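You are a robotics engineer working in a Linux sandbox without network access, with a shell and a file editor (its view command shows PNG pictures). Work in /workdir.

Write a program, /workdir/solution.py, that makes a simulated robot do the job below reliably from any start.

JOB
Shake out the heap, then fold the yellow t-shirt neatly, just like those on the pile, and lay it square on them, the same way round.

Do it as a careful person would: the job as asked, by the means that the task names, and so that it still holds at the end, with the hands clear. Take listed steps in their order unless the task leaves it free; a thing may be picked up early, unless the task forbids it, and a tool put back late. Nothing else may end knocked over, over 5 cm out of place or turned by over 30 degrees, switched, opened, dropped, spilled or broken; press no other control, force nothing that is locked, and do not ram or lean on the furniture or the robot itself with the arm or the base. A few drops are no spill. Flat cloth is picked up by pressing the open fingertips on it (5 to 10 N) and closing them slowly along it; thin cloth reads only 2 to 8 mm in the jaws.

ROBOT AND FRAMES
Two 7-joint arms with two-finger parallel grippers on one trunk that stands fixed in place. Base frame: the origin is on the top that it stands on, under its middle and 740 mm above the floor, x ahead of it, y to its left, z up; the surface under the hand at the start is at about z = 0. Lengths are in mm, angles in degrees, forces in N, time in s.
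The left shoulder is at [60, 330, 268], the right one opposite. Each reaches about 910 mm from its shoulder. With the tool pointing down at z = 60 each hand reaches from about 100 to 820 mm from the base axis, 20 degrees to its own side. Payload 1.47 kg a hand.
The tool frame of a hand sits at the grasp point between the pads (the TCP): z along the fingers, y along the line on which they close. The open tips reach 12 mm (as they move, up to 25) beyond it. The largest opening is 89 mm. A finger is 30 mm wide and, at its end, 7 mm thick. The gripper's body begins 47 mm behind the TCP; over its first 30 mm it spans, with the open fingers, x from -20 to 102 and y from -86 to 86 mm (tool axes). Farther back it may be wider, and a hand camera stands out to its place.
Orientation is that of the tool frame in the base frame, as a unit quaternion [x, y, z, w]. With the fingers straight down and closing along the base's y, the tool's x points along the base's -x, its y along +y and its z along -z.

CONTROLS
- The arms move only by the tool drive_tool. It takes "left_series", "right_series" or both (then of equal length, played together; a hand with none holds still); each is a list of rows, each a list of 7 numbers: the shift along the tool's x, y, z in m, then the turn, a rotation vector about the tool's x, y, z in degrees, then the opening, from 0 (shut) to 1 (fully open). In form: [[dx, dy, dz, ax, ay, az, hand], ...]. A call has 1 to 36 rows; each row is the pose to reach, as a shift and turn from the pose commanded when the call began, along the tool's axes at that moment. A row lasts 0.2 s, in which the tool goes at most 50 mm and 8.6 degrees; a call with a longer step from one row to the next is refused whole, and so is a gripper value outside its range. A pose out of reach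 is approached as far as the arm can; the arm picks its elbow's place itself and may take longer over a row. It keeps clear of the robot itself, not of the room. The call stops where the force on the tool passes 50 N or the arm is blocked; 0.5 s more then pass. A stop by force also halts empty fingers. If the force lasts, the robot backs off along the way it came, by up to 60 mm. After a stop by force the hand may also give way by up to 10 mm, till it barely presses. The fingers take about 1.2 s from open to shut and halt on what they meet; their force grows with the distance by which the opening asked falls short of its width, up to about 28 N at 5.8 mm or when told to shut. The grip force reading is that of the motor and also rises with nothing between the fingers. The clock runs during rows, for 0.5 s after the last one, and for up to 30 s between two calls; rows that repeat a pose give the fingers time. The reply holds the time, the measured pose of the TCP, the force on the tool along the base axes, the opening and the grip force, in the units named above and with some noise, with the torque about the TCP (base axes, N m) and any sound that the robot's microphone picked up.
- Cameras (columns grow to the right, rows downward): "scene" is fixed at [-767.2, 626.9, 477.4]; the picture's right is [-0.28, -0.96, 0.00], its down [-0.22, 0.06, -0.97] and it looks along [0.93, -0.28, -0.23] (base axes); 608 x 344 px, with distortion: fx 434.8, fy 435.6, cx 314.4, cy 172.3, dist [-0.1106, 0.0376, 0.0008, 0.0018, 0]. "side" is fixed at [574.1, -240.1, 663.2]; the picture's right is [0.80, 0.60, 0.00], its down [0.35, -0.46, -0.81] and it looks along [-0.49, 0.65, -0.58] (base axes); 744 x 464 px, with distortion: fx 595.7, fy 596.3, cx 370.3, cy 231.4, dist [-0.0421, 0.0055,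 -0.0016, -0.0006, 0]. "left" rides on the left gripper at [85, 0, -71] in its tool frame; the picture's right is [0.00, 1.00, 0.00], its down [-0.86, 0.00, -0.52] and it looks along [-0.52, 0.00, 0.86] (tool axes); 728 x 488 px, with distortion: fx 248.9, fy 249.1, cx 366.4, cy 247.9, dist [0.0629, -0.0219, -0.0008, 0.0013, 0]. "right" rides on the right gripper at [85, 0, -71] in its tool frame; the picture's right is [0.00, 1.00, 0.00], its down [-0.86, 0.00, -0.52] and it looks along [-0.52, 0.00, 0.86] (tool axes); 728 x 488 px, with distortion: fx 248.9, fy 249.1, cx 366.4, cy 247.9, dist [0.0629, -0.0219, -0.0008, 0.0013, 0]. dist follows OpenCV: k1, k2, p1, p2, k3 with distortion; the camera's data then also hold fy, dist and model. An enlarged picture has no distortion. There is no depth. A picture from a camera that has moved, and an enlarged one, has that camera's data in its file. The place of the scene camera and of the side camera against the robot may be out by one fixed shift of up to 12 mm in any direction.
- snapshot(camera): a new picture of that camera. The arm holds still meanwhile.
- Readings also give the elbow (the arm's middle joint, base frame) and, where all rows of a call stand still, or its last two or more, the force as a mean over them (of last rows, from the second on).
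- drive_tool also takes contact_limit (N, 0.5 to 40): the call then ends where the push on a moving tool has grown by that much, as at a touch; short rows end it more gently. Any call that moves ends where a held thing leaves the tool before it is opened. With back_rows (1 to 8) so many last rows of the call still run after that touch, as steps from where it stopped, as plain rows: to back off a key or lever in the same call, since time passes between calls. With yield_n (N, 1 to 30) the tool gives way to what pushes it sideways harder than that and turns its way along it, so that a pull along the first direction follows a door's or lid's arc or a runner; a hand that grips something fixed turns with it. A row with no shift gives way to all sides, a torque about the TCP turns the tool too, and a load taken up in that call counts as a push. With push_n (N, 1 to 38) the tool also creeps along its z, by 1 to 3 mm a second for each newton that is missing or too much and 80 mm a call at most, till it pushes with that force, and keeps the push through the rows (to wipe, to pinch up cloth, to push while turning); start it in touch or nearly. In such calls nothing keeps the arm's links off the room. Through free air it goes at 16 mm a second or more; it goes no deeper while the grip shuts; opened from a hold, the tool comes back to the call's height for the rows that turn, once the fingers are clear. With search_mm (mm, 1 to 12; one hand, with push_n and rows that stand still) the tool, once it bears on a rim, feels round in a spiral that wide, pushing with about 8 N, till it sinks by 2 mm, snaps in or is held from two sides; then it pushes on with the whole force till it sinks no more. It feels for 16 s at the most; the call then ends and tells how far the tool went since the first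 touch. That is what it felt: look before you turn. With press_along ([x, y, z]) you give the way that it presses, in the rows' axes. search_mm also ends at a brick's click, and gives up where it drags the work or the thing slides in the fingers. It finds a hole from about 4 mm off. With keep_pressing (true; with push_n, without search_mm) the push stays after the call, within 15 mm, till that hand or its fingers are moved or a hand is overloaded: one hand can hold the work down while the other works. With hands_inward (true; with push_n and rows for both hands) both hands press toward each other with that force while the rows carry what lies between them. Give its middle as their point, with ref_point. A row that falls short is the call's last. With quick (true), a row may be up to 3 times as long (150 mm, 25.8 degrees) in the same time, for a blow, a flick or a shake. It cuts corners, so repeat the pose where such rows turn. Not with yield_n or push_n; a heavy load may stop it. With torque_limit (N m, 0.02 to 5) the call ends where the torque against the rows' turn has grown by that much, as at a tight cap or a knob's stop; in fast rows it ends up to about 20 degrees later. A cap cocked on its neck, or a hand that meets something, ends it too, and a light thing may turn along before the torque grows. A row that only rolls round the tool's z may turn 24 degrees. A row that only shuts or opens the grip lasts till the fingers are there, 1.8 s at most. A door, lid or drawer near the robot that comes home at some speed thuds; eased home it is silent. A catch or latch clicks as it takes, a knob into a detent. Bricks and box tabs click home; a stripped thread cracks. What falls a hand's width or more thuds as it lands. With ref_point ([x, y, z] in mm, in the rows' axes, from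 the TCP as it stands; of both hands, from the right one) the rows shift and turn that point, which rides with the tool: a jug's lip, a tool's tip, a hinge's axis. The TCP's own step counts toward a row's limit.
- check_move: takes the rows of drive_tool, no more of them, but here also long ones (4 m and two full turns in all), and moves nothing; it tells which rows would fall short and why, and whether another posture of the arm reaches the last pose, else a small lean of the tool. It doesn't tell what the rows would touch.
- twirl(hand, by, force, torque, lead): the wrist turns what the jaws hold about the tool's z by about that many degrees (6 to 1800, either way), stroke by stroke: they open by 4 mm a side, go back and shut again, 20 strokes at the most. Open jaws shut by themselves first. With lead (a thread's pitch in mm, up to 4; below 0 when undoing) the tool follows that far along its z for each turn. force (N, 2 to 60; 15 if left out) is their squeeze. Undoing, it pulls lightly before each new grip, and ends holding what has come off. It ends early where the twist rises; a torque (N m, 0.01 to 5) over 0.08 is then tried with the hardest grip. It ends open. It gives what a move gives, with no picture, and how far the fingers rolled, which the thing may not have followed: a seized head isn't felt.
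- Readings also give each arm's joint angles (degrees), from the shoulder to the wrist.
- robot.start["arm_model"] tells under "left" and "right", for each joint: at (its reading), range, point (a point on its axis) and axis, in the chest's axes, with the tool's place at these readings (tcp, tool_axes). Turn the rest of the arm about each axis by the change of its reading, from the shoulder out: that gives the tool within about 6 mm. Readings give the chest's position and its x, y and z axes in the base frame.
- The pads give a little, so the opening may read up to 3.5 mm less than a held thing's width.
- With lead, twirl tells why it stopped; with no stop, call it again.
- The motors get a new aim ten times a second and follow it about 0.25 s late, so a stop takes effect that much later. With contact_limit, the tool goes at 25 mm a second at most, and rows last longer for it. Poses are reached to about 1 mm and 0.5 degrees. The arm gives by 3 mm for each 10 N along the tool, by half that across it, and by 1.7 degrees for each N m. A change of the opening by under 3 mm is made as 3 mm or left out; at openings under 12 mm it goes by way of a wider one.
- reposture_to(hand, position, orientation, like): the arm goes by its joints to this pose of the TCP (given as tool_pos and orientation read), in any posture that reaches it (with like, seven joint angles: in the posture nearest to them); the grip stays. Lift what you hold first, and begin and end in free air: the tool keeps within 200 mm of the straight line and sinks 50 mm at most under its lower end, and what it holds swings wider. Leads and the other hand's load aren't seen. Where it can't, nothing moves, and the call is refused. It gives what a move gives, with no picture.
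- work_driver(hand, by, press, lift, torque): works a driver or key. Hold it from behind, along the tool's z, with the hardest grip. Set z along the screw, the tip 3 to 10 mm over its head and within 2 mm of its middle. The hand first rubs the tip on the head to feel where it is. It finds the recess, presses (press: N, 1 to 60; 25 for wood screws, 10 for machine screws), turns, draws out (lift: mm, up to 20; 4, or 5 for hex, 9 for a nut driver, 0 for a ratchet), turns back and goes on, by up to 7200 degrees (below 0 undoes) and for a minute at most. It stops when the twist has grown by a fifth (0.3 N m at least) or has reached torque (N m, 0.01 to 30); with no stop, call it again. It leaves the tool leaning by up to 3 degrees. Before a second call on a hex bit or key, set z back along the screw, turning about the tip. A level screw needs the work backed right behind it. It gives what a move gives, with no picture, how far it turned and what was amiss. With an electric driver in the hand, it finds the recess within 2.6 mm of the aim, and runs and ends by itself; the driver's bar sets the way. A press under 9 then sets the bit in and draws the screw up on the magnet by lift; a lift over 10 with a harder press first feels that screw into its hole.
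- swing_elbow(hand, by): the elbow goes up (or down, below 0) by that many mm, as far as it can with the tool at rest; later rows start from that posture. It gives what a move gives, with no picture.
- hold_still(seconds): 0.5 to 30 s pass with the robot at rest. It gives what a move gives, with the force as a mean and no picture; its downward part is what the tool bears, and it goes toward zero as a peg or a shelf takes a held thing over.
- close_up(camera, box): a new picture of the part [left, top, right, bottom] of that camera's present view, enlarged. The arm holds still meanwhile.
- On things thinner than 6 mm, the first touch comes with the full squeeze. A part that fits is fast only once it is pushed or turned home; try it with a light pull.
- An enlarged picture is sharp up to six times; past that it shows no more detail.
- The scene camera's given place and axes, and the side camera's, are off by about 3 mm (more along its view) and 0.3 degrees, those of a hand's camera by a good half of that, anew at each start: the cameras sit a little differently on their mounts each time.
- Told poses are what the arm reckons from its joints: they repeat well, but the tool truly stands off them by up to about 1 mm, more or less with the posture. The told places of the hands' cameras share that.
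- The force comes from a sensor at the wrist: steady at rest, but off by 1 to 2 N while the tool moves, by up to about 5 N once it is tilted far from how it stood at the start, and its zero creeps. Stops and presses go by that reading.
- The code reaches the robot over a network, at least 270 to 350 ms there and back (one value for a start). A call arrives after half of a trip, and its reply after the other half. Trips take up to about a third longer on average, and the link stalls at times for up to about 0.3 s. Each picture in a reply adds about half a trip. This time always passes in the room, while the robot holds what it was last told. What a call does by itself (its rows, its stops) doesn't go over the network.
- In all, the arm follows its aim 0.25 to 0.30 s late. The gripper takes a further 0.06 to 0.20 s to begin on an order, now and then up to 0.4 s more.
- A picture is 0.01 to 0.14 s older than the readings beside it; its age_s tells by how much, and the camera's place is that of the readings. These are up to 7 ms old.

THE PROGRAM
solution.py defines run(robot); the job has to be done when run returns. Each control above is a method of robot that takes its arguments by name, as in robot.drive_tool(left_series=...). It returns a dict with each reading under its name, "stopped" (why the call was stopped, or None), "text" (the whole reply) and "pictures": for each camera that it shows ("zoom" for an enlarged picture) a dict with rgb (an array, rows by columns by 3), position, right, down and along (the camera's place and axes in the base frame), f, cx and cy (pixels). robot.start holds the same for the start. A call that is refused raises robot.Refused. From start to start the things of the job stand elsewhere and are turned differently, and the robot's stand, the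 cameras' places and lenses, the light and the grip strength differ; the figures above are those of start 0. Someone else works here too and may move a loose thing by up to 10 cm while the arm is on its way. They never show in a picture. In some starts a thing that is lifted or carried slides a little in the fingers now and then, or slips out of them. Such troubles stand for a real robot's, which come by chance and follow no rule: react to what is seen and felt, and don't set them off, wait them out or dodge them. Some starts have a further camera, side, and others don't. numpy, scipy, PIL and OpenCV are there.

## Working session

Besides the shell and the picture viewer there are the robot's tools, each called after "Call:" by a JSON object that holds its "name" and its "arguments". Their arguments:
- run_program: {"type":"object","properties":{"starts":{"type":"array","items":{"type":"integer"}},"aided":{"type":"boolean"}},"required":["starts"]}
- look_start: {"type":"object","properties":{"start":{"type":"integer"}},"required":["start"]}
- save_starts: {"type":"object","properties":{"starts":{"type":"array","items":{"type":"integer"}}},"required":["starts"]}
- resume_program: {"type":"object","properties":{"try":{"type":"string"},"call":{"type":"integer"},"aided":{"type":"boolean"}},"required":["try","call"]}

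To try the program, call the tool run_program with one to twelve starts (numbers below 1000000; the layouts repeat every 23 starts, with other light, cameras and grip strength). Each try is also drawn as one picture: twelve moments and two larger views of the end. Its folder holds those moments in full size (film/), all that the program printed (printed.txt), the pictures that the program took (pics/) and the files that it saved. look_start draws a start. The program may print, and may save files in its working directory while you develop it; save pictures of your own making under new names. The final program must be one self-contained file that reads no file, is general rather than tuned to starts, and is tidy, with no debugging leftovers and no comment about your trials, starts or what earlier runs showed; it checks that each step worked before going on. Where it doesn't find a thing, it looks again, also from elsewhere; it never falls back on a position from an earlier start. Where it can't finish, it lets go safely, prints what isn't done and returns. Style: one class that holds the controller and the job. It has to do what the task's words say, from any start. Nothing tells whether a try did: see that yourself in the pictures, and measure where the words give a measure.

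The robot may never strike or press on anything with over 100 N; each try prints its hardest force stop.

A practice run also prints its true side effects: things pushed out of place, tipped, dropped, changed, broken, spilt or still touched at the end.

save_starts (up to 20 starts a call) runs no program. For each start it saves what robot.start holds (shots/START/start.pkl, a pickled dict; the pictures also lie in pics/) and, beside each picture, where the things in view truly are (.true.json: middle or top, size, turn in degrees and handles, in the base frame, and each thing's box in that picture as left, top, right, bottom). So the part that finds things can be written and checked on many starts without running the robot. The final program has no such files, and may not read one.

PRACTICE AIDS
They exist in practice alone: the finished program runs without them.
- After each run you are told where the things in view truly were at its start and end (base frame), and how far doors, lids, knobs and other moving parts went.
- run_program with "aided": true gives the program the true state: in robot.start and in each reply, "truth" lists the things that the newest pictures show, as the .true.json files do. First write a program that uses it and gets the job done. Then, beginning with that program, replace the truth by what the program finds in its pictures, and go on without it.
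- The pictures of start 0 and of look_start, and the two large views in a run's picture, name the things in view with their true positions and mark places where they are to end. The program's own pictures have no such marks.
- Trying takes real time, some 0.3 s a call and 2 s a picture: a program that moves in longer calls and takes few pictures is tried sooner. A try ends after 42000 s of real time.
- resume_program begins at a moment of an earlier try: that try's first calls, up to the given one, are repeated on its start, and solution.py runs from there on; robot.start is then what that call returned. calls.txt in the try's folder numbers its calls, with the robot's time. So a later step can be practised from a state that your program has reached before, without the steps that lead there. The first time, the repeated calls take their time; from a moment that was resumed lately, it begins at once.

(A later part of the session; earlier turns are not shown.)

```bash
cd /workdir; sed -n 420,820p src/core.py
```

```text
                      {RIGHT: (spot(self.site, 60, -180, 480), (0, 0), self.site[2])})
        self.rise(idle)
        if carrier:
            self.park(idle[0])
            aside = -70 * (carrier == RIGHT)
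            self.move(self.lifted(max(self.tip(carrier)[2], 150)),
                      {carrier: (spot(self.site, 10, aside - 110, 500), (0, 0), self.site[2])})
            self.move({carrier: (spot(self.site, 90, aside - 50, 380),)},
                      {carrier: (spot(self.site, 370, aside + 10, 20),)})
            self.last_held = [(self.tip(carrier)[:2], 0.4)]
            self.release({carrier: heading(self.site[2])})

    def recover(self, setback):
        print(f"Setback: {setback}.")
        for _ in range(3):
            try:
                return self.set_down()
            except self.Setback as further:
                print(f"Setback: {further}.")
        raise self.Setback("the hands could not be freed")

    # ---------------------------------------------------------------- seeing

    def photograph(self, x, y, box=(126, 4, 606, 330)):
        """A picture taken by the left hand from above (x, y)."""
        self.park(RIGHT)
        self.travel({LEFT: self.goal(LEFT, (x - 62, y, 380), (12, 0), 0)})
        if self.width(LEFT) < FULL_OPENING - 5:
            self.nudge({LEFT: (0, 0, 0)}, opening=FULL_OPENING)
        return self.balance(self.call("close_up", camera=LEFT, box=list(box))["pictures"]["zoom"])

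    @staticmethod
    def balance(picture):
        rgb = cv2.GaussianBlur(picture["rgb"].astype(np.float32), (0, 0), 0.8) + 1
        plain = rgb[rgb[..., 2] > 0.7 * rgb[..., 1]]
        picture["balanced"] = rgb / np.median(plain, axis=0)
        return picture

    @staticmethod
    def top_view(picture, height):
        """Colours (the table's being 1) on the level plane at that height; 0 where unseen."""
        lens = [[picture["f"], 0, picture["cx"]], [0, picture["f"], picture["cy"]], [0, 0, 1]]
        axes = np.array([picture["right"], picture["down"], picture["along"]])
        plane = np.c_[np.eye(3)[:, :2], np.append(MAP_CORNER, height) - picture["position"]]
        return cv2.warpPerspective(picture["balanced"], lens @ axes @ plane, MAP_SIZE,
                                   flags=cv2.INTER_LINEAR | cv2.WARP_INVERSE_MAP)

    @staticmethod
    def blobs(mask, least, neck=3):
        """Outlines of the patches of at least that area, parted at narrow necks; largest first."""
        kernel = cv2.getStructuringElement(cv2.MORPH_ELLIPSE, (neck, neck))
        mask = cv2.morphologyEx(mask.astype(np.uint8), cv2.MORPH_OPEN, kernel)
        contours, _ = cv2.findContours(mask, cv2.RETR_EXTERNAL, cv2.CHAIN_APPROX_NONE)
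        return [contour[:, 0] + MAP_CORNER.astype(np.int32)
                for contour in sorted(contours, key=cv2.contourArea, reverse=True)
                if cv2.contourArea(contour) >= least]

    @staticmethod
    def trace(outline):
        """An outline smoothed, anticlockwise and in steps of 1 mm."""
        points = gaussian_filter1d(outline[::-1].astype(float), 1.5, axis=0, mode="wrap")
        way = np.cumsum(length(points - np.roll(points, 1, axis=0)))
        return np.column_stack([np.interp(np.arange(way[-1]), way, values, period=way[-1])
                                for values in points.T])

    @staticmethod
    def sample(image, points):
        return map_coordinates(image, np.moveaxis(points - MAP_CORNER, -1, 0)[::-1], order=1)

    @staticmethod
    def paint(*outlines):
        mask = np.zeros(MAP_SIZE[::-1], np.uint8)
        for outline in outlines:
            cv2.fillPoly(mask, [np.round(outline - MAP_CORNER).astype(np.int32)], 1)
        return mask > 0

    @staticmethod
    def pixels(mask):
        return np.argwhere(mask)[:, ::-1] + MAP_CORNER

    def cloth_mask(self, view):
        red, green, blue = np.moveaxis(view, -1, 0)
        yellow = (blue < 0.52 * green) & (red < 1.75 * green) & (green > 0.08)
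        return self.paint(*self.blobs(yellow, 300))

    def find_prints(self, view):
        """Frames of the house prints in a view, each heading from walls to roof."""
        red, green, _ = np.moveaxis(view, -1, 0)
        cloth = self.cloth_mask(view)
        roofs, walls = ([self.pixels(self.paint(cv2.convexHull(blob)[:, 0])).mean(axis=0)
                         for blob in self.blobs(cloth & ink, 700)]
                        for ink in (red < 0.95 * green, red > 1.65 * green))
        return [np.append((roof + wall) / 2, bearing(roof - wall))
                for roof in roofs for wall in walls if length(roof - wall) < 60]

    def print_near(self, picture, height, point, radius):
        near = [mark for mark in self.find_prints(self.top_view(picture, height))
                if length(mark[:2] - point[:2]) < radius]
        return min(near, key=lambda mark: length(mark[:2] - point[:2]), default=None)

    @staticmethod
    def edge(points, stations, side):
        """The second coordinate of an outline's edge on one side, at values of the first."""
        return side * np.array([(side * points[np.abs(points[:, 0] - station) < 1.5, 1])
                                .max(initial=-1e3) for station in stations])

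    @staticmethod
    def rectangle(outline, way):
        """Frame and half sizes of the tightest rectangle, heading as near as it can that way."""
        angle = cv2.minAreaRect(outline.astype(np.float32))[2]
        frame = np.array([0, 0, way + (angle - way + 45) % 90 - 45])
        points = to_frame(frame, outline)
        low, high = points.min(axis=0), points.max(axis=0)
        return np.append(to_base(frame, (low + high) / 2), frame[2]), (high - low) / 2

    def find_table_end(self, view):
        """The far and the left edge of the table, from the dark gap before each wall."""
        grey = view.mean(axis=2) * ~binary_dilation(self.cloth_mask(view) | (view[..., 1] == 0), iterations=4)
        x0, y0 = -MAP_CORNER
        bands = grey[y0 + 150:y0 + 480].T, grey[:, x0 + 350:x0 + 650]
        ends = []
        for band, offset, nearest in zip(bands, (x0, y0), (600, 480)):
            profile = np.array([np.median(line[line > 0.1]) if (line > 0.1).mean() > 0.2 else 9
                                for line in band[offset + nearest:]])
            depth = np.where(profile < 9, 1 - profile / grey_closing(profile, 41), 0)
            if depth.max() < 0.08:
                raise self.Setback("the table's edges were not found")
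            ends.append(nearest + np.flatnonzero(depth > 0.8 * depth.max()).mean())
        return np.array(ends)

    def find_obstacles(self, view):
        """Boxes round the dark things, taken as tall, and the coloured ones, taken as flat."""
        red, green, blue = np.moveaxis(view, -1, 0)
        x, y = self.table_end - 15
        table = self.paint(np.array([(230, -400), (x, -400), (x, y), (230, y)]))
        table &= (green > 0) & ~self.cloth_mask(view)
        dark = self.blobs(table & (view.mean(axis=2) < 0.57), 2500, neck=7)
        shadow = (4, 11)
        boxes = [self.rectangle(blob, 0) for blob in dark]
        tall = [(frame, half - shadow, 78) for frame, half in boxes if half.min() > 42]
        labels = [(frame - (28, 0, 0), np.maximum(half - (0, 22), 1), height)
                  for frame, half, height in tall]
        flat = [(*self.rectangle(blob, 0), 8)
                for blob in self.blobs(table & (blue < 0.7 * red), 8000, neck=21)]
        return tall + labels + flat

    def find_pile(self):
        """Look from place to place for the neat rectangle of cloth with a print on it."""
        far, left = self.table_end
        for x, y in ((380, left - 330), (480, left - 250), (380, left - 550), (480, left - 450)):
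            picture = self.photograph(x, y)
            view = self.top_view(picture, 40)
            for blob in self.blobs(self.cloth_mask(view), 20000, neck=41):
                for mark in self.find_prints(view):
                    frame, half = self.rectangle(blob, mark[2])
                    neat = cv2.contourArea(blob) > 0.82 * 4 * half.prod() and half.max() < 160
                    if neat and length(to_frame(frame, mark[:2])) < 60:
                        return frame
        raise self.Setback("the pile was not found")

    def photograph_pile(self, frame):
        return self.photograph(max(frame[0] + 60, 300), min(frame[1] - 20, self.table_end[1] - 170))

    def measure_pile(self):
        """Height from the parallax of the print between two views, outline from above."""
        frame = self.find_pile()
        pictures = self.photograph(max(frame[0] + 60, 340), frame[1] - 250), self.photograph_pile(frame)
        marks = [self.print_near(picture, 40, frame, 130) for picture in pictures]
        if any(mark is None for mark in marks):
            raise self.Setback("the print on the pile was not found")
        slopes = [(mark[:2] - picture["position"][:2]) / (40 - picture["position"][2])
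                  for mark, picture in zip(marks, pictures)]
        closing, miss = slopes[0] - slopes[1], marks[1][:2] - marks[0][:2]
        height = 40 + closing @ miss / (closing @ closing)
        mark = self.print_near(pictures[1], height, frame, 130)
        if mark is None or not 5 < height < 150 or length(miss - (height - 40) * closing) > 6:
            raise self.Setback("the two views of the pile disagree")
        blob = min(self.blobs(self.cloth_mask(self.top_view(pictures[1], height)), 20000, neck=15),
                   key=lambda blob: length(blob.mean(axis=0) - mark[:2]))
        frame, half = self.rectangle(blob, mark[2])
        if half.max() > 160:
            raise self.Setback("the pile's outline is not clear")
        self.pile, self.pile_print = (frame, half, height), mark

    def follow_pile(self, picture, least):
        """Move the pile's box with its print if that has moved by more than the least."""
        frame, half, height = self.pile
        mark = self.print_near(picture, height, self.pile_print, 125)
        if mark is None or length(mark[:2] - self.pile_print[:2]) < least:
            return
        centre = to_base(mark, to_frame(self.pile_print, frame[:2]))
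        frame = np.append(centre, frame[2] + wrap(mark[2] - self.pile_print[2]))
        self.pile, self.pile_print = (frame, half, height), mark
        self.site = self.choose_site()

    def choose_site(self):
        """The frame, from collar to hem, in which the spread shirt has the most room."""
        half = HEM_WIDTH / 2
        body = [(u, side * (half - (SHIRT_LENGTH - u) / 20))
                for u in np.linspace(40, SHIRT_LENGTH, 14) for side in np.linspace(-1, 1, 7)]
        sleeves = [(u, side * 195) for u in (70, 110, 150) for side in (-1, 1)]
        marks = body + sleeves + [(-15, 134), (75, 150)]
        origins = np.array(list(itertools.product(range(180, 271, 10), range(-50, 351, 5))))
        best = -np.inf, None
        for angle in range(-10, 36, 2):
            points = origins[:, None] + to_base(np.array([0, 0, angle]), marks)
            cloth, hanger, sleeve = points[:, :-2], points[:, -2], points[:, -1]
            low = np.concatenate([cloth, np.zeros_like(cloth[..., :1])], axis=-1)
            gaps = np.min([box_gap((frame, half, 1e3), low) + 20 * (height < 20)
                           for frame, half, height in self.obstacles + [self.pile]], axis=0)
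            gaps = np.minimum(gaps, (self.table_end - (35, 60) - cloth).min(axis=-1))
            gap = gaps.min(axis=1)
            score = np.minimum(gap, 10) + np.minimum(gap, 30) / 4 - abs(angle - 9) / 2
            score -= np.maximum(140 - length(hanger - SHOULDER[LEFT][:2]), 0) / 2
            score -= np.maximum(length(sleeve - SHOULDER[RIGHT][:2]) - 700, 0) / 8
            score -= np.abs(origins[:, 0] - 220) / 20
            if score.max() > best[0]:
                best = score.max(), np.append(origins[score.argmax()], angle)
        return best[1].astype(float)

    def survey(self):
        """Find the walls, what stands on the table, the pile and a site to work on."""
        self.park(RIGHT)
        tip, rotation = self.pose(LEFT)
        if tip[1] > 300 and rotation.apply([1, 0, 0])[0] < 0:
            self.glide([{LEFT: (np.array([400.0, 260, 370]), tool_rotation((0, 0), 135), FULL_OPENING)}])
        for x, y in ((520, 250), (550, 320), (480, 180)):
            try:
                view = self.top_view(self.photograph(x, y, box=(40, 0, 690, 290)), 0)
                self.table_end = self.find_table_end(view)
                self.obstacles = self.find_obstacles(view)
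                self.measure_pile()
                self.site = self.choose_site()
                return
            except self.Setback as setback:
                failure = setback
        raise failure

    def find_shirt(self, picture, height):
        """Take the largest patch of cloth beside the pile as the shirt; False if there is none."""
        self.follow_pile(picture, least=12)
        frame, half, top = self.pile
        corners = to_base(frame, (half + 6) * [(1, 1), (1, -1), (-1, -1), (-1, 1)])
        eye = np.array(picture["position"])
        hidden = np.concatenate([eye[:2] + (corners - eye[:2]) * (eye[2] - height) / (eye[2] - z)
                                 for z in (0, top)])
        view = self.top_view(picture, height)
        cloth = self.cloth_mask(view) & ~self.paint(cv2.convexHull(hidden.astype(np.float32))[:, 0])
        patches = self.blobs(cloth, 9000, neck=5)
        if patches:
            self.outline, self.shirt = self.trace(patches[0]), self.paint(patches[0])
            red, green, _ = np.moveaxis(view, -1, 0)
            self.shade = np.log(red + green + 0.01)
            self.shirt_print = (self.shirt & (red < 0.95 * green)).sum() > 300
            self.prints = self.find_prints(view * self.shirt[..., None])
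        return bool(patches)

    def look(self, height=4.0):
        """Update the shirt's mask, outline and print from above the site."""
        x, y = self.table_end[0] - 235, to_base(self.site, (260, 0))[1]
        for place in ((x, y), (x - 100, y), (x, y - 200), (x, self.table_end[1] - 170)):
            picture = self.photograph(*place)
            if self.find_shirt(picture, height):
                middle = (self.outline[:, 1].min() + self.outline[:, 1].max()) / 2
                if abs(middle - place[1]) > 85:
                    picture = self.photograph(place[0], min(middle, self.table_end[1] - 170))
                    self.find_shirt(picture, height)
                return picture
        raise self.Setback("the shirt was not found")

    def find_stitching(self):
        """For each point of the outline, how dark a thin line runs a hem's depth inside it."""
        along = np.roll(self.outline, -10, axis=0) - np.roll(self.outline, 10, axis=0)
        along /= length(along)[:, None]
        axes = np.stack([along, along[:, ::-1] * (-1, 1)], axis=1)
        steps, depths = np.meshgrid(np.arange(-12, 13, 2), np.arange(7, 25))
        darkness = []
        for slant in np.linspace(-0.16, 0.16, 5):
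            patch = np.einsum("dsi,nij->ndsj", np.dstack([steps, depths + slant * steps]), axes)
            shade = self.sample(self.shade, self.outline[:, None, None] + patch)
            outer, line, inner = shade[:, :-8], shade[:, 4:-4], shade[:, 8:]
            darkness.append(np.quantile((outer + inner) / 2 - line, 0.25, axis=2)
                            - np.abs((outer - inner).mean(axis=2)) / 2)
        return np.max(darkness, axis=(0, 2))

    def find_corners(self, stitching):
        """The outline's tips, each with its chance of being a bare corner of hem or sleeve."""
        count = len(self.outline)
        ahead, behind = (np.roll(self.outline, step, axis=0) - self.outline for step in (-22, 22))
        turn = np.degrees(np.angle(-(ahead @ (1, 1j)) / (behind @ (1, 1j))))
        peaks = find_peaks(np.tile(turn, 3), height=42, distance=25)[0] - count
        detail = cv2.GaussianBlur(self.shade, (0, 0), 1) - cv2.GaussianBlur(self.shade, (0, 0), 2.5)
        corners = []
        for index in peaks[(peaks >= 0) & (peaks < count)]:
            point = self.outline[index]
            edges = [(index + way * np.arange(6, 36)) % count for way in (1, -1)]
            hemmed, plain = sorted(edges, key=lambda edge: -stitching[edge[10:20]].max())
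            ways = np.array([self.outline[edge[-1]] - point for edge in (hemmed, plain)])
            ways /= length(ways)[:, None]
            bent = sum(np.sqrt(np.linalg.eigvalsh(np.cov(self.outline[edge].T))[0] + 1e-9)
                       for edge in edges)
            field = np.array(list(itertools.product(range(8, 44, 2), range(20, 48, 2))))
            rough = self.sample(detail, point + field @ ways).std()
            chance = (np.interp(stitching[hemmed[10:20]].max(), (0.02, 0.07, 0.17, 0.25), (0, 1, 1, 0.3))
                      * np.interp(np.degrees(np.arccos(ways[0] @ ways[1])), (45, 78, 108, 150), (0, 1, 1, 0))
                      * np.interp(bent, (0.8, 3), (1, 0.2)) * np.interp(rough, (0.015, 0.04), (1, 0.3)))
            grip = np.append(point + 24 * heading(bearing(ways.sum(axis=0))), 0)
            corners.append(SimpleNamespace(index=index, point=point, grip=grip, chance=chance, held=False))
        corners = [corner for corner in corners
                   if all(length(corner.grip[:2] - point) > 12 for point in self.missed)]
        for point, chance in self.last_held:
            near = [corner for corner in corners if length(corner.grip[:2] - point) < 60]
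            for corner in near:
                corner.held = True
            if near:
                corner = max(near, key=lambda corner: corner.chance + turn[corner.index] / 180)
                corner.chance = max(corner.chance, chance)
        return corners

    def hem_odds(self, stitching, first, second):
        """Log odds that the outline from one corner on to another is the hem; whether it is face up."""
        count = len(self.outline)
        run = (first.index + np.arange((second.index - first.index) % count)) % count
        span = length(second.point - first.point)
        if not 215 < span < 350 or len(run) > 1.3 * span:
            return -np.inf, False
        frame = np.append((first.point + second.point) / 2, bearing(second.point - first.point) + 90)
        points = to_frame(frame, self.outline)
        odds = (8 * (stitching[run] > 0.04).mean() - np.abs(points[run, 0]).max() / 6.5
                - abs(span - HEM_WIDTH) / 45 - 3)
        for corner, way in ((first, -1), (second, 1)):
            u, v = points[(corner.index + way * np.arange(10, 200)) % count].T
            odds += 3 * (np.abs(span / 2 + way * v - u / 20) < 8 + u / 5).mean()
        face_up = False
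        for mark in self.prints:
            along = heading(mark[2] - frame[2])[0]
            in_place = length(to_frame(frame, mark[:2]) - (HEM_TO_PRINT, 0)) < 60
            odds += 2.5 * (along > 0.9 and in_place) - 3 * (abs(along) < 0.7)
            face_up = along > 0.7
        return odds, face_up

    def measure_flat(self):
        """Frame (collar to hem), length and flaw of the shirt as spread on the site; 1 is a fault."""
        points = to_frame(self.site, self.outline)
        stations = points[:, 0].max() - np.arange(40, 191, 10)
        sides = np.array([self.edge(points, stations, side) for side in (1, -1)])
        axis = np.polyfit(stations, sides.mean(axis=0), 1)
        hull = cv2.convexHull(points.astype(np.float32))[:, 0]
        collar = min(zip(hull, np.roll(hull, 1, axis=0)),
                     key=lambda ends: length(np.mean(ends, axis=0) - (points[:, 0].min(), axis[1]))
                     - min(length(ends[0] - ends[1]), 100))
        neck = np.mean(collar, axis=0)
        waist = np.array([stations[4], np.polyval(axis, stations[4])])
        frame = np.append(to_base(self.site, neck), self.site[2] + bearing(waist - neck))
        points = to_frame(frame, self.outline)
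        size = np.median(self.edge(points[:, ::-1], range(-120, 121, 20), 1))
        shoulders = np.array([self.edge(points[:, ::-1], side * np.arange(60, 116, 5), -1)
                              for side in (1, -1)])
        sleeves = points[points[:, 0] < 200, 1]
        flaws = dict(
            size=abs(size - SHIRT_LENGTH) / 25,
            hem=abs(HEM_WIDTH - 5 - (sides[0] - sides[1])[:3].mean()) / 25,
            sides=max(np.abs(side - np.polyval(np.polyfit(stations, side, 1), stations)).max()
                      for side in sides) / 11,
            neck=abs(neck[1] - np.polyval(axis, neck[0])) / 28,
            collar=abs(length(collar[0] - collar[1]) - 102) / 35,
            skew=np.abs(shoulders[0] - shoulders[1]).mean() / 15,
            slope=(shoulders.max() - 25) / 22,
            sleeves=(178 - min(sleeves.max(initial=0), -sleeves.min(initial=0))) / 28)
        detail = cv2.GaussianBlur(self.shade, (0, 0), 2) - cv2.GaussianBlur(self.shade, (0, 0), 7)
        back = to_base(frame, list(itertools.product(range(70, 360, 3), range(-85, 86, 3))))
        self.note("flat", frame=frame, length=size, crease=100 * np.quantile(np.abs(self.sample(detail, back)), 0.985), **flaws)
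        return frame, size, max(flaws.values())

    def note(self, what, **values):
        pass

    # ---------------------------------------------------------------- shaking out

    def pair_effort(self, pair):
        """How hard it is for both hands together to take a pair {hand: corner}."""
        if abs(wrap(bearing(pair[LEFT].point - pair[RIGHT].point) - 80)) > 105:
            return np.inf
        grips = self.ridge_grips(pair)
        poses = self.plan(grips, level=True)
        return max(self.choose_lean(hand, grips[hand], self.spheres(other, *poses[other])[0][0], True)[1]
                   for hand, other in OTHER.items())

    def choose_hem(self, stitching, corners):
        """The hem's corners {hand: corner} if they show, so that the shirt lands on its face if it can."""
        rated = [(*self.hem_odds(stitching, *ends), ends) for ends in itertools.permutations(corners, 2)]
        odds, face_up, ends = max(rated, key=lambda rating: rating[0], default=(-np.inf, False, None))
        self.note("hem odds", odds=max(odds, -9), up=face_up)
        if odds < -0.7:
            return None
        ends = ends if face_up else ends[::-1]
        pairs = dict(zip(HANDS, ends)), dict(zip(HANDS, ends[::-1]))
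        return next((pair for pair in pairs if self.pair_effort(pair) < 110), None)

    def choose_pair(self, corners):
        """The two corners {hand: corner} best to hang the shirt from, if any."""
```

```bash
cd /workdir; sed -n 820,1250p src/core.py; cat src/dev.py src/t1.py src/t0.py src/t3.py mk.sh
```

```text
        """The two corners {hand: corner} best to hang the shirt from, if any."""
        held = [corner for corner in corners if corner.held]
        if len(self.last_held) == 1 and held:
            lowest = max(corners, key=lambda corner: length(corner.point - held[0].point))
            if length(lowest.point - held[0].point) > SHIRT_LENGTH:
                lowest.chance = max(lowest.chance, 0.35)
        best = 0.0, None
        for left, right in itertools.permutations(corners, 2):
            span = length(left.point - right.point)
            worse, better = sorted((left.chance, right.chance))
            if span < 200 or worse < 0.3 or left.held and right.held:
                continue
            pair = {LEFT: left, RIGHT: right}
            effort = self.pair_effort(pair)
            score = worse + better / 3 - (span > 400) / 4 - (effort / 90)**2
            if score > best[0] and effort < 100:
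                best = score, pair
        return best[1]

    def choose_corner(self, corners):
        """A corner in easy reach that hung free the last time, if there is one."""
        def worth(corner):
            effort = self.choose_lean(LEFT, self.single_grip(corner.grip), level=True)[1]
            away = min((length(corner.point - point) for point, _ in self.last_held), default=0)
            return corner.chance - corner.held + away / 1000 - (effort / 90)**2

        best = max(corners, key=worth, default=None)
        return best if best and worth(best) > -0.3 else None

    def shoulder_pair(self, frame):
        points = to_frame(frame, self.outline)[:, ::-1]
        grips = {hand: spot(frame, self.edge(points, [115 * side], -1)[0] + 22, 112 * side, 0)
                 for hand, side in SIDE.items()}
        return {hand: SimpleNamespace(point=grip[:2], grip=grip, chance=0.0) for hand, grip in grips.items()}

    def ridge_grips(self, pair):
        way = 80 + wrap(bearing(pair[LEFT].point - pair[RIGHT].point) - 80)
        return {hand: self.choose_grip(hand, pair[hand].grip, way + np.array([0, -45, 45, -90, 90]))
                for hand in HANDS}

    def pinch_pair(self, pair):
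        """Pinch two corners; return the cameras' headings for when the ridge lies across the site."""
        grips = self.ridge_grips(pair)
        self.pinch(grips, opening=36)
        turn = wrap(self.site[2] + 90 - bearing(pair[LEFT].point - pair[RIGHT].point))
        return {hand: min(grips[hand][2] + turn, self.site[2] + 90) for hand in HANDS}

    def single_grip(self, point):
        return self.choose_grip(LEFT, point, (0, 30, -30, 60, -60, 90, -90))

    def lifted(self, height):
        return {hand: (np.append(self.tip(hand)[:2], height),) for hand in sorted(self.held)}

    def heap_middle(self):
        depths = cv2.distanceTransform(self.shirt.astype(np.uint8), cv2.DIST_L2, 5)[self.shirt]
        points = np.c_[self.pixels(self.shirt), 0 * depths]
        room = [box_gap(box, points) for box in self.obstacles + [self.pile]]
        room += [*(self.table_end - points[:, :2]).T]
        room += [4 * length(points[:, :2] - point) for point in self.missed]
        return points[(depths + np.minimum(np.min(room, axis=0), 90)).argmax()]

    def shake_heap(self, point):
        """Lift the shirt at a point, shake it and draw it out."""
        self.pinch({LEFT: self.single_grip(point)}, opening=50, feel=True)
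        self.move(self.lifted(300), {LEFT: (spot(self.site, 390, 25, 500), (0, 0), 0)})
        self.shake()
        self.move({LEFT: (spot(self.site, 400, 25, 400),)}, {LEFT: (spot(self.site, 10, -60, 30),)})
        self.last_held = [(self.tip(LEFT)[:2], 0.0)]
        self.release()

    def shake_by_corner(self, corner):
        """Hang the shirt from one corner, shake it and draw it out at full length."""
        self.pinch({LEFT: self.single_grip(corner.grip)})
        self.move(self.lifted(200), {LEFT: (spot(self.site, -10, -150, 560), (0, 0), 0)})
        self.shake()
        self.move({LEFT: (spot(self.site, -30, -160, 510),)}, {LEFT: (spot(self.site, 90, -50, 410),)},
                  {LEFT: (spot(self.site, 415, 55, 20),)})
        self.last_held = [(self.tip(LEFT)[:2], max(0.85 * corner.chance, 0.32))]
        self.release({LEFT: heading(self.site[2])})

    def shake_by_pair(self, pair, most=440):
        """Hang the shirt from two corners, shake it and lay it down toward the robot."""
        cameras = self.pinch_pair(pair)
        span = min(length(self.tip(LEFT) - self.tip(RIGHT)), 400)

        def across(u, z, shift=0):
            sides = {LEFT: min(shift + span / 2, 165 + u / 4), RIGHT: shift - span / 2}
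            return {hand: (spot(self.site, u, v, z), (0, 0), cameras[hand]) for hand, v in sides.items()}

        self.move(self.lifted(200), across(320, 460, 20))
        span = self.stretch(most)
        self.shake()
        self.move(across(410, 450, 30), across(405, 410, 30), pace=40)
        self.call("swing_elbow", hand=LEFT, by=30)
        self.move(across(280, 285, 20), across(np.interp(span, (330, 420), (20, 95)), 25), pace=40)
        trust = 0.85 if span > 230 else 0.3
        self.last_held = [(self.tip(hand)[:2], trust * pair[hand].chance) for hand in HANDS]
        self.release({hand: -heading(self.site[2]) for hand in HANDS})

    def shake_by_hem(self, pair):
        """Hang the shirt from the hem's corners, shake it and lay it flat on the site, collar first."""
        cameras = self.pinch_pair(pair)
        span = length(pair[LEFT].grip - pair[RIGHT].grip) - 4

        def across(u, z, lean=0):
            return {hand: (spot(self.site, u, SIDE[hand] * span / 2, z),
                           lean * heading(self.site[2]), cameras[hand]) for hand in HANDS}

        self.move(self.lifted(70), across(170, 310), across(70, 480, -10))
        if span < HEM_WIDTH - 56:
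            span = self.stretch(HEM_WIDTH - 42)
        self.shake()
        self.move(across(-15, 425, -20), across(20, 370, -15), across(350, 62), pace=35)
        self.move(across(393, 10, 10), pace=20)
        self.last_held = [(self.tip(hand)[:2], 0.7 * max(pair[hand].chance, 0.5)) for hand in HANDS]
        self.release({hand: heading(self.site[2]) for hand in HANDS})

    def pinch_side(self, frame, size, side):
        """Pinch the flat shirt at the hem and the sleeve of one side; return where, as (u, |v|)."""
        points = to_frame(frame, self.outline) * (1, side)
        self.pinch({hand: self.choose_grip(hand, spot(frame, u, side * (self.edge(points, [u], 1)[0] - 15), 0),
                                           frame[2] + np.array(turns))
                    for hand, u, turns in ((LEFT, size - 28, [0, 30]), (RIGHT, 114, [0, 25, 50]))},
                   opening=36, slide={hand: -14 * side * heading(frame[2] + 90) for hand in HANDS})
        return {hand: to_frame(frame, self.tip(hand)[:2]) * (1, side) for hand in HANDS}

    def turn_over(self, frame, size):
        """Hang the flat shirt from its right side and lay it on its face."""
        holds = self.pinch_side(frame, size, -1)
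        across = heading(self.site[2] + 90)

        def along(v, z, slope, lean=0):
            """The hem's corner at v and z; the sleeve farther out along cloth of that slope."""
            return {hand: (spot(self.site, u - 5, v + (out - holds[LEFT][1]) * heading(slope)[0],
                                z + (out - holds[LEFT][1]) * heading(slope)[1]), lean * across, self.site[2])
                    for hand, (u, out) in holds.items()}

        self.move(along(-110, 90, 160), along(-50, 230, 110), along(-80, 430, 90))
        self.shake()
        self.move(along(-175, 375, 90), along(-160, 290, 80), along(30, 130, 40, -10), pace=35)
        self.move(along(holds[LEFT][1] + 4, 12, 0, -15), pace=25)
        self.last_held = [(self.tip(LEFT)[:2], 0.9)]
        self.release({hand: across for hand in HANDS})

    def spread(self):
        """Shake the shirt out until it lies flat on its face; return its frame and length."""
        hem_runs, leeway = 0, 1.0
        for _ in range(40):
            self.look()
            frame, size, flaw = self.measure_flat()
            if flaw < leeway and not self.shirt_print:
                return frame, size
            stitching = self.find_stitching()
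            corners = self.find_corners(stitching)
            self.note("corners", corners=corners, hem="", stitching=stitching)
            laid_out, runs, hem_runs = flaw < (2.2 if hem_runs else 1.0), hem_runs, 0
            try:
                if not self.last_held:
                    self.shake_heap(self.heap_middle())
                elif laid_out and self.shirt_print:
                    self.turn_over(frame, size)
                elif laid_out:
                    leeway += 0.15
                    self.shake_by_pair(self.shoulder_pair(frame), most=0)
                elif runs < 2 and (pair := self.choose_hem(stitching, corners)):
                    self.shake_by_hem(pair)
                    hem_runs = runs + 1
                elif pair := self.choose_pair(corners):
                    self.shake_by_pair(pair)
                elif corner := self.choose_corner(corners):
                    self.shake_by_corner(corner)
                else:
                    self.shake_heap(self.heap_middle())
            except self.Setback as setback:
                self.recover(setback)
        raise self.Setback("the shirt would not lie flat")

    # ---------------------------------------------------------------- folding

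    def fold_side(self, frame, size, side, half):
        """Peel one side with its sleeve over, low, so that the fold rolls in to half a width."""
        holds = self.pinch_side(frame, size, side)
        outward = side * heading(frame[2] + 90)
        # The bend takes up cloth, and fingers set askew hold it further in.
        folds = {hand: half + bend + askew * (self.aim[hand][1] - frame[2])
                 for hand, bend, askew in ((LEFT, 1, 0.1), (RIGHT, -2, 0.55))}

        def peeled(part, z, lean):
            return {hand: (spot(frame, u, side * (v - 2 * part * (v - folds[hand])), z), lean * outward)
                    for hand, (u, v) in holds.items()}

        self.move(peeled(0.04, 26, 10), peeled(0.2, 42, 30), peeled(0.45, 48, 45), peeled(0.7, 45, 50),
                  peeled(0.92, 34, 50), peeled(1, 18, 45), pace=20)
        self.release({hand: -outward for hand in HANDS})

    def check_side(self, frame, size, side, half):
        self.look()
        edge = side * self.edge(to_frame(frame, self.outline), np.linspace(60, size - 25, 14), side)
        self.note("edges", side=side, edge=edge)
        if np.abs(edge - half).max() > 22:
            raise self.Setback("a side did not fold in straight")

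    def measure_strip(self, frame):
        """Frame (collar to hem) and length of the shirt with its sides turned in."""
        points = to_frame(frame, self.outline)
        low, high = points[:, 0].min(), points[:, 0].max()
        stations = np.linspace(low + 50, high - 25, 12)
        left, right = (self.edge(points, stations, side) for side in (1, -1))
        self.note("strip", low=low, high=high, left=left, right=right)
        slope, offset = np.polyfit(stations, (left + right) / 2, 1)
        origin = to_base(frame, (low, offset + slope * low))
        return np.append(origin, frame[2] + bearing((1, slope))), high - low

    def fold_in_half(self, frame, size, top):
        """Lift the collar end with both flaps and lay it over the hem, so that the top layer is that long."""
        points = to_frame(frame, self.outline)
        ahead = heading(frame[2])
        inward = {hand: -side * heading(frame[2] + 90) for hand, side in SIDE.items()}
        grips = {}
        for hand, side in SIDE.items():
            u, v = points[(side * points[:, 1] - 0.9 * points[:, 0]).argmax()]
            grips[hand] = self.choose_grip(hand, spot(frame, u + 9, side * max(side * v - 12, 66), 0),
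                                           frame[2] + side * np.array([70, 55]), 7 * inward[hand])
        self.pinch(grips, opening=46, slide={hand: 21 * ahead for hand in HANDS})
        holds = {hand: to_frame(frame, self.tip(hand)[:2]) for hand in HANDS}

        def across(collar, z, lean, way):
            return {hand: (spot(frame, collar + way * u, v, z), 7 * inward[hand] - lean * ahead)
                    for hand, (u, v) in holds.items()}

        self.move(across(-10, 60, 5, 1), across(-28, 140, 10, 1), across(-38, 200, 10, 1), pace=30)
        collar = self.find_dragged_hem(frame) + 2 * top - size + 36
        self.move(across(collar - 160, 180, 20, -1), across(collar - 102, 148, 27, -1),
                  across(collar - 46, 94, 33, -1), across(collar - 14, 50, 40, -1), pace=30)
        self.move(across(collar - 5, 24, 42, -1), pace=12)
        self.release({hand: ahead for hand in HANDS})

    def find_dragged_hem(self, frame):
        """How far along the frame the hem lies while the collar end is held up."""
        picture = self.call("close_up", camera=LEFT, box=[0, 0, 728, 488])["pictures"]["zoom"]
        cloth = self.cloth_mask(self.top_view(self.balance(picture), 6))
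        points = to_frame(frame, self.pixels(cloth))
        points = points[(np.abs(points[:, 1]) < 60) & (points[:, 0] < SHIRT_LENGTH)]
        hem = np.median(self.edge(points[:, ::-1], range(-50, 51, 10), 1))
        self.note("hem", u=hem)
        if not 150 < hem < 340:
            raise self.Setback("the hem was not seen")
        return hem

    def fold(self, frame, size):
        """Turn both sides in, flatten the sleeves and fold the strip in half."""
        top, width = 2 * self.pile[1] + (8, 9)
        for side in (-1, 1):
            self.fold_side(frame, size, side, width / 2)
            self.check_side(frame, size, side, width / 2)
        strip, size = self.measure_strip(frame)
        self.pat(strip, [(u, v) for v, way in ((-55, 1), (0, -1), (55, 1)) for u in (165, 130, 95)[::way]]
                 + [(size - 30, v) for v in (50, -50)])
        self.fold_in_half(strip, size, top)

    # ---------------------------------------------------------------- stacking

    def square_up(self, outline, way):
        """Frame and half sizes of a folded shirt by the run of its sides, and how far anything juts."""
        frame, half = self.rectangle(outline, way)
        for _ in range(3):
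            points = to_frame(frame, outline)
            along, across = np.linspace(-0.75, 0.55, 12) * half[0], np.linspace(-0.6, 0.6, 9) * half[1]
            left, right = (self.edge(points, along, side) for side in (1, -1))
            near = self.edge(points[:, ::-1], across, -1)
            tilt = (np.polyfit(along, left + right, 1)[0] - np.polyfit(across, near, 1)[0]) / 3
            low = np.array([np.median(near), np.median(right)])
            high = np.array([points[:, 0].max(), np.median(left)])
            frame = np.append(to_base(frame, (low + high) / 2), frame[2] + bearing((1, tilt)))
            half = (high - low) / 2
        return frame, half, (np.abs(to_frame(frame, outline)) - half).max()

    def measure_package(self, leeway):
        """Frame (fold to collar) and half sizes of the folded shirt, and its print in that frame."""
        picture = self.look(height=12)
        mark = self.print_near(picture, 22, self.outline.mean(axis=0), 80)
        if mark is None:
            raise self.Setback("the folded shirt does not show its print")
        frame, half, jut = self.square_up(self.outline, mark[2])
        mark = np.append(to_frame(frame, mark[:2]), wrap(mark[2] - frame[2]))
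        misfit = 2 * (half - self.pile[1]) - (15, 12)
        flaws = dict(length=abs(misfit[0]) / 20, width=abs(misfit[1]) / 21, jut=jut / 15,
                     fill=(1 - self.shirt.sum() / (4 * half.prod())) / 0.13,
                     middle=abs(mark[1]) / 18, turn=abs(mark[2]) / 11)
        self.note("package", frame=frame, size=2 * half, mark=mark, **flaws)
        if max(flaws.values()) > leeway:
            raise self.Setback("the shirt is not folded like those on the pile")
        return frame, half, mark

    def stack(self, frame, half):
        """Carry the folded shirt by its sides, near the fold, and lay it on the pile, collar first."""
        self.follow_pile(self.photograph_pile(self.pile[0]), least=4)
        pile, _, height = self.pile
        pile = np.append(to_base(pile, (9, -1)), pile[2])
        station = 78 - half[0]
        points = to_frame(frame, self.outline)
        edges = {hand: abs(self.edge(points, [station], SIDE[hand])[0]) for hand in HANDS}
        inward = {hand: -SIDE[hand] * heading(frame[2] + 90) for hand in HANDS}
        self.pinch({hand: self.choose_grip(hand, spot(frame, station, SIDE[hand] * (edges[hand] - 4), 0),
                                           (frame[2],), 15 * inward[hand]) for hand in HANDS},
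                   opening=48, slide={hand: 20 * inward[hand] for hand in HANDS})
        holds = {hand: to_frame(frame, self.tip(hand)[:2]) for hand in HANDS}

        def over(place, ahead, z, slack=0):
            return {hand: (spot(place, u + ahead, v - SIDE[hand] * slack, z),
                           -15 * SIDE[hand] * heading(place[2] + 90), place[2])
                    for hand, (u, v) in holds.items()}

        self.move(over(frame, 5, 70, 1), over(frame, 20, height + 150, 2), pace=25)
        self.on_pile = True
        self.move(over(pile, 75, height + 150, 2), pace=30)
        self.move(over(pile, 75, height + 115, 2), over(pile, 40, height + 75, 1),
                  over(pile, 0, height + 42), over(pile, -22, height + 26), pace=15)
        self.move(over(pile, 0, height + 20, -2), pace=10)
        self.release({hand: SIDE[hand] * heading(pile[2] + 90) for hand in HANDS}, opening=32)
        self.pat(pile, [(u, v) for v, way in ((-55, 1), (0, -1), (55, 1))
                        for u in (36, -4, -44, -94)[::way]], height)

    def check_stack(self, mark):
        """See that the shirt's print lies where it belongs and that nothing juts over the pile."""
        pile, half, height = self.pile
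        picture = self.photograph_pile(pile)
        seen = self.print_near(picture, height + 28, pile, 80)
        blobs = self.blobs(self.cloth_mask(self.top_view(picture, height + 18)), 20000)
        if seen is None or not blobs:
            raise self.Setback("the shirt does not lie face up on the pile")
        points = to_frame(pile, blobs[0])
        jut = np.r_[points.max(axis=0) - half, -points.min(axis=0) - half] - 5
        shift, turn = to_frame(pile, seen[:2]) - mark[:2], wrap(seen[2] - pile[2] - mark[2])
        self.note("placed", jut=jut, shift=shift, turn=turn)
        if jut.max() > 24 or length(shift) > 24 or abs(turn) > 12:
            raise self.Setback("the shirt does not lie square on the pile")

    # ---------------------------------------------------------------- the job

    def take_back(self):
        """Lift a shirt that went on the pile badly off it again."""
        pile, _, height = self.pile
        if not self.find_shirt(self.photograph(pile[0] + 60, pile[1] - 150), 4):
            self.shake_heap(spot(pile, 0, 0, height))
        self.on_pile = False

    def attempt(self, leeway):
        if self.on_pile:
            self.take_back()
        self.fold(*self.spread())
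        frame, half, mark = self.measure_package(leeway)
        self.stack(frame, half)
        self.check_stack(mark)

    def run(self):
        try:
            self.survey()
            for leeway in np.linspace(1, 1.5, 6):
                try:
                    self.attempt(leeway)
                    print("The shirt lies folded on the pile.")
                    return
                except self.Setback as setback:
                    self.recover(setback)
            print("Not done: the shirt does not lie neatly folded on the pile.")
        except self.Setback as setback:
            print(f"Not done, the shirt is not on the pile: {setback}.")


def run(robot):
    ShirtFolder(robot).run()


# ------------------------------------------------------------------ development wrapper
import time, os, traceback, pickle
def fmt(v):
    if isinstance(v,(tuple,list)) and any(isinstance(a,np.ndarray) for a in v): return '('+' '.join(fmt(a) for a in v)+')'
    if isinstance(v,dict): return '{'+' '.join(f'{k[0] if k in HANDS else k}:{fmt(a)}' for k,a in v.items())+'}'
    try:
        a=np.array(v,float); return str(np.round(a).astype(int).tolist()).replace(' ','') if a.ndim else f'{float(a):.1f}'
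    except Exception: return str(v)
class Dev(ShirtFolder):
    def __init__(s,robot):
        s.t0=time.time(); s.n=0; s.k=0; s.f=open('log.txt','w'); s.im=None; super().__init__(robot)
    def out(s,t): s.f.write(f"[{s.n} {s.state['time_s']:.0f}s r{time.time()-s.t0:.0f}] {t}\n"); s.f.flush()
    def note(s,what,**v):
        if what=='corners':
            if s.im is not None:
                P=lambda p:tuple(np.round(np.asarray(p[:2])-MAP_CORNER).astype(int).tolist())
                for q in s.outline[v['stitching']>0.04]: cv2.circle(s.im,P(q),2,(255,0,255),-1)
                for c in v['corners']: cv2.circle(s.im,P(c.point),int(2+16*c.chance),(0,0,0) if c.held else (255,255,255),2)
                s.flush()
            return s.out('# corners '+' '.join(f"{fmt(c.point)}{c.chance:.2f}{'*'*c.held}" for c in v['corners'] if c.chance>.1)+f" hem={v['hem']}")
        s.out('# '+what+' '+' '.join(f'{k}={fmt(a)}' for k,a in v.items()))
    def call(s,control,**a):
        s.n+=1
        try: r=super().call(control,**a)
        except s.Setback as e: s.show(control+' !! '+str(e)); raise
        if control not in('close_up','snapshot'):
            extra=' '.join(k for k in a if k in('quick','push_n','contact_limit'))
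            txt=' | '.join(l[:160] for l in r['text'].split('\n') if 'reach' in l[:150] or 'sound' in l[:30] or 'heard' in l[:60])
            s.show(control[:5]+' '+extra+' '+(r.get('stopped') or '')[:90]+txt)
        return r
    def show(s,t):
        st=s.state
        s.out('  '+' '.join(f"{h[0]}{fmt(s.tip(h))}t{np.degrees(np.arccos(min(1,-s.pose(h)[1].apply([0,0,1])[2]))):.0f} F{length(st[h+'_contact_force']):.0f} w{s.width(h)}" for h in HANDS)+' '+' '.join(fmt(st[h+'_joint angles']) for h in HANDS)+' '+t)
    def truth(s):
        t=s.state.get('truth'); t=t.get('things',[]) if isinstance(t,dict) else t or []
        for x in t:
            if x['name']=='yellow t-shirt' and s.im is not None:
                for c,col in zip(x['own_corners']+[x['neck']],[(0,0,255)]*2+[(255,0,0)]*2+[(0,160,0)]): cv2.drawMarker(s.im,tuple(np.round(np.array(c[:2])-MAP_CORNER).astype(int).tolist()),col,1,10,2)
                s.flush()
            if x['name']=='yellow t-shirt': s.note('truth',own=x['own_corners'],neck=x['neck'],open=str(x['lies_open']),top=x['top_z'])
            if x['name'].startswith('folded') and x['centre'][2]>20: s.note('truepile',c=x['centre'],yaw=x['yaw']+90)
    def photograph(s,*a,**k):
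        p=super().photograph(*a,**k); s.last=p; return p
    def draw(s,tag,height=4,outline=True):
        s.flush(); v=s.top_view(s.last,height); s.im=np.ascontiguousarray(np.clip(v*170,0,255).astype(np.uint8)[:,:,::-1]); s.k+=1; s.tag=f'v{s.k:02d}_{tag}'
        P=lambda p:np.round(np.asarray(p)-MAP_CORNER).astype(np.int32)
        for fr,half,h in s.obstacles+([s.pile] if s.pile else []): cv2.polylines(s.im,[P(to_base(fr,half*[(1,1),(1,-1),(-1,-1),(-1,1)]))],True,(255,0,0),1)
        if s.site is not None: cv2.polylines(s.im,[P(to_base(s.site,[(0,55),(40,140),(415,157),(415,-157),(40,-140),(0,-55)]))],True,(255,255,0),1)
        s.flush()
    def flush(s):
        if s.im is None: return
        y=int(s.table_end[1]) if np.isfinite(s.table_end[1]) else 730
        if 'end' in s.tag: y+=70
        im=np.ascontiguousarray(s.im[max(y-780+400,0):y+350,100:730].transpose(1,0,2)[::-1,::-1]); cv2.imwrite(s.tag+'.jpg',im,[1,92])
    def look(s,*a,**k):
        p=super().look(*a,**k); s.draw('look',*a,**k); s.note('look '+s.tag,area=s.shirt.sum()/1000,print=s.shirt_print); s.truth()
        pickle.dump({k:v for k,v in p.items() if k!='balanced'}|{'pile':s.pile,'site':s.site,'obst':s.obstacles,'end':s.table_end,'pp':s.pile_print,'held':s.last_held},open(s.tag+'.pkl','wb')); return p
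    def pinch(s,grips,*a,**k):
        s.note('pinch',g=grips)
        if s.im is not None:
            for h,g in grips.items():
                c=g[0][:2]-MAP_CORNER; d=heading(g[2]+90)*k.get('opening',40)/2
                cv2.line(s.im,tuple(np.round(c-d).astype(int).tolist()),tuple(np.round(c+d).astype(int).tolist()),(0,200,0) if h==LEFT else (255,0,255),3)
            s.flush()
        return super().pinch(grips,*a,**k)
    def recover(s,e): s.note('setback '+str(e)); return super().recover(e)
    def survey(s):
        super().survey(); s.note('survey',end=s.table_end,pile=s.pile,mark=s.pile_print,site=s.site,obst=' '.join(fmt(o) for o in s.obstacles)); s.truth(); s.draw('pile',s.pile[2])
def _wrap(name):
    def f(s,*a,**k):
        s.note('>> '+name); return getattr(ShirtFolder,name)(s,*a,**k)
    setattr(Dev,name,f)
for _n in dir(ShirtFolder):
    if _n.startswith(('pat','shake_','turn_','fold_','set_','stack','carry','mend')): _wrap(_n)
def variant(tag):
    for k in range(50):
        try: os.mkdir(f'/workdir/exp/claims/{tag}_{k}'); return k
        except FileExistsError: pass
def script(d): d.run()
def run(robot):
    d=Dev(robot)
    try: script(d)
    except Exception: d.out(traceback.format_exc()); print(traceback.format_exc().strip().split('\n')[-1][-80:])
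    d.out('end')
def load(d,path):
    p=pickle.load(open('/workdir/runs/'+path+'_look.pkl','rb')); d.pile,d.site,d.obstacles,d.table_end,d.pile_print,d.last_held=p['pile'],p['site'],p['obst'],p['end'],p['pp'],p['held']
def filming(d,cams=('left','scene'),split=True,size=170):
    """take pictures after every drive call (and every stop of a move)"""
    call,move=d.call,d.move; d.shots=0; d.film=True
    def shoot():
        d.shots+=1; c=(d.tip(RIGHT)+d.tip(LEFT))/2 if d.focus is None else d.focus; ims=[]
        for cam in cams:
            if cam in HANDS: p=call('close_up',camera=cam,box=[114,60,614,394])['pictures']['zoom']
            else:
                q=d.robot.start['pictures'].get(cam) if not hasattr(d,'cams') else d.cams.get(cam)
                if q is None: d.cams=getattr(d,'cams',{}); q=d.cams[cam]=call('snapshot',camera=cam)['pictures'][cam]
                r=np.array([q['right'],q['down'],q['along']])@(np.array(c)-q['position']); x,y=q['cx']+q['f']*r[0]/r[2],q['cy']+q['f']*r[1]/r[2]; h=q['f']*size/r[2]; H,W=q['rgb'].shape[:2]
                x=np.clip(x,1.5*h,W-1.5*h); y=np.clip(y,h,H-h)
                p=call('close_up',camera=cam,box=[int(max(x-1.5*h,0)),int(max(y-h,0)),int(min(x+1.5*h,W)),int(min(y+h,H))])['pictures']['zoom']
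            ims.append(cv2.resize(p['rgb'][:,:,::-1],(390,260),interpolation=cv2.INTER_AREA))
        im=np.ascontiguousarray(np.vstack(ims)); cv2.putText(im,str(d.shots),(3,16),0,0.6,(0,0,255),2); cv2.imwrite(f'f{d.shots:02d}.jpg',im); d.note(f'shot {d.shots}')
    def call2(control,**a):
        r=call(control,**a)
        if control=='drive_tool' and d.film and min(d.tip(h)[2] for h in HANDS)<getattr(d,"zfilm",400) and (d.held or d.washeld): shoot()
        d.washeld=3 if d.held else max(d.washeld-1,0)
        return r
    def move2(*stops,**k):
        if split and d.film and d.held:
            for s in stops: r=move(s,**k)
            return r
        return move(*stops,**k)
    d.call,d.move,d.washeld,d.focus=call2,move2,0,None
def side_view(d,c,name,size=170):
    d.park(RIGHT); d.shots=getattr(d,'shots',0)+1
    d.cams=getattr(d,'cams',{}); q=d.cams.get('scene')
    if q is None: q=d.cams['scene']=d.call('snapshot',camera='scene')['pictures']['scene']
    r=np.array([q['right'],q['down'],q['along']])@(np.array(c)-q['position']); x,y=q['cx']+q['f']*r[0]/r[2],q['cy']+q['f']*r[1]/r[2]; h=q['f']*size/r[2]/1.5; H,W=q['rgb'].shape[:2]
    x=np.clip(x,1.5*h,W-1.5*h); y=np.clip(y,h,H-h)
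    p=d.call('close_up',camera='scene',box=[int(max(x-1.5*h,0)),int(max(y-h,0)),int(min(x+1.5*h,W)),int(min(y+h,H))])['pictures']['zoom']
    im=np.ascontiguousarray(cv2.resize(p['rgb'][:,:,::-1],(390,260),interpolation=cv2.INTER_AREA)); cv2.putText(im,name,(3,16),0,0.6,(0,0,255),2); cv2.imwrite(f'f{d.shots:02d}.jpg',im)
CAP=8600
def script(d):
    look=d.look
    def look2(*a,**k):
        p=look(*a,**k)
        if d.spreading and time.time()-d.t0>CAP:
            if d.measure_flat()[2]>1 or d.shirt_print: raise KeyError('cap')
        return p
    d.look=look2; d.spreading=False
    d.survey()
    for _ in range(3):
        try:
            d.spreading=True; flat=d.spread(); d.spreading=False
            d.fold(*flat)
            frame,half,mark=d.measure_package(9)
            side_view(d,[*frame[:2],20],'package')
            break
        except d.Setback as e: d.recover(e)
    else: return
    d.stack(frame,half)
    try: d.check_stack(mark)
    finally: d.draw('end',d.pile[2]+18,False); d.truth(); side_view(d,[*d.pile[0][:2],40],'pile')
def script(d):
    d.survey(); d.look()
def script(d):
    load(d,'029_start6/v09'); d.look(); frame,size,flaw=d.measure_flat()
    half=d.fold_in_half
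    def half2(*a):
        filming(d,cams=('left','scene'),split=False); d.focus=spot(d.site,180,0,60)
        try: half(*a)
        finally: d.film=False
    d.fold_in_half=half2
    d.fold(frame,size)
    frame,half,mark=d.measure_package(9)
    side_view(d,[*frame[:2],20],'package')
    d.stack(frame,half)
    try: d.check_stack(mark)
    finally: d.draw('end',d.pile[2]+18,False); d.truth(); side_view(d,[*d.pile[0][:2],40],'pile')
#!/bin/sh
cd /workdir; cat src/core.py src/dev.py $1 > solution.py; python3 -c "import ast;ast.parse(open('solution.py').read())"
```

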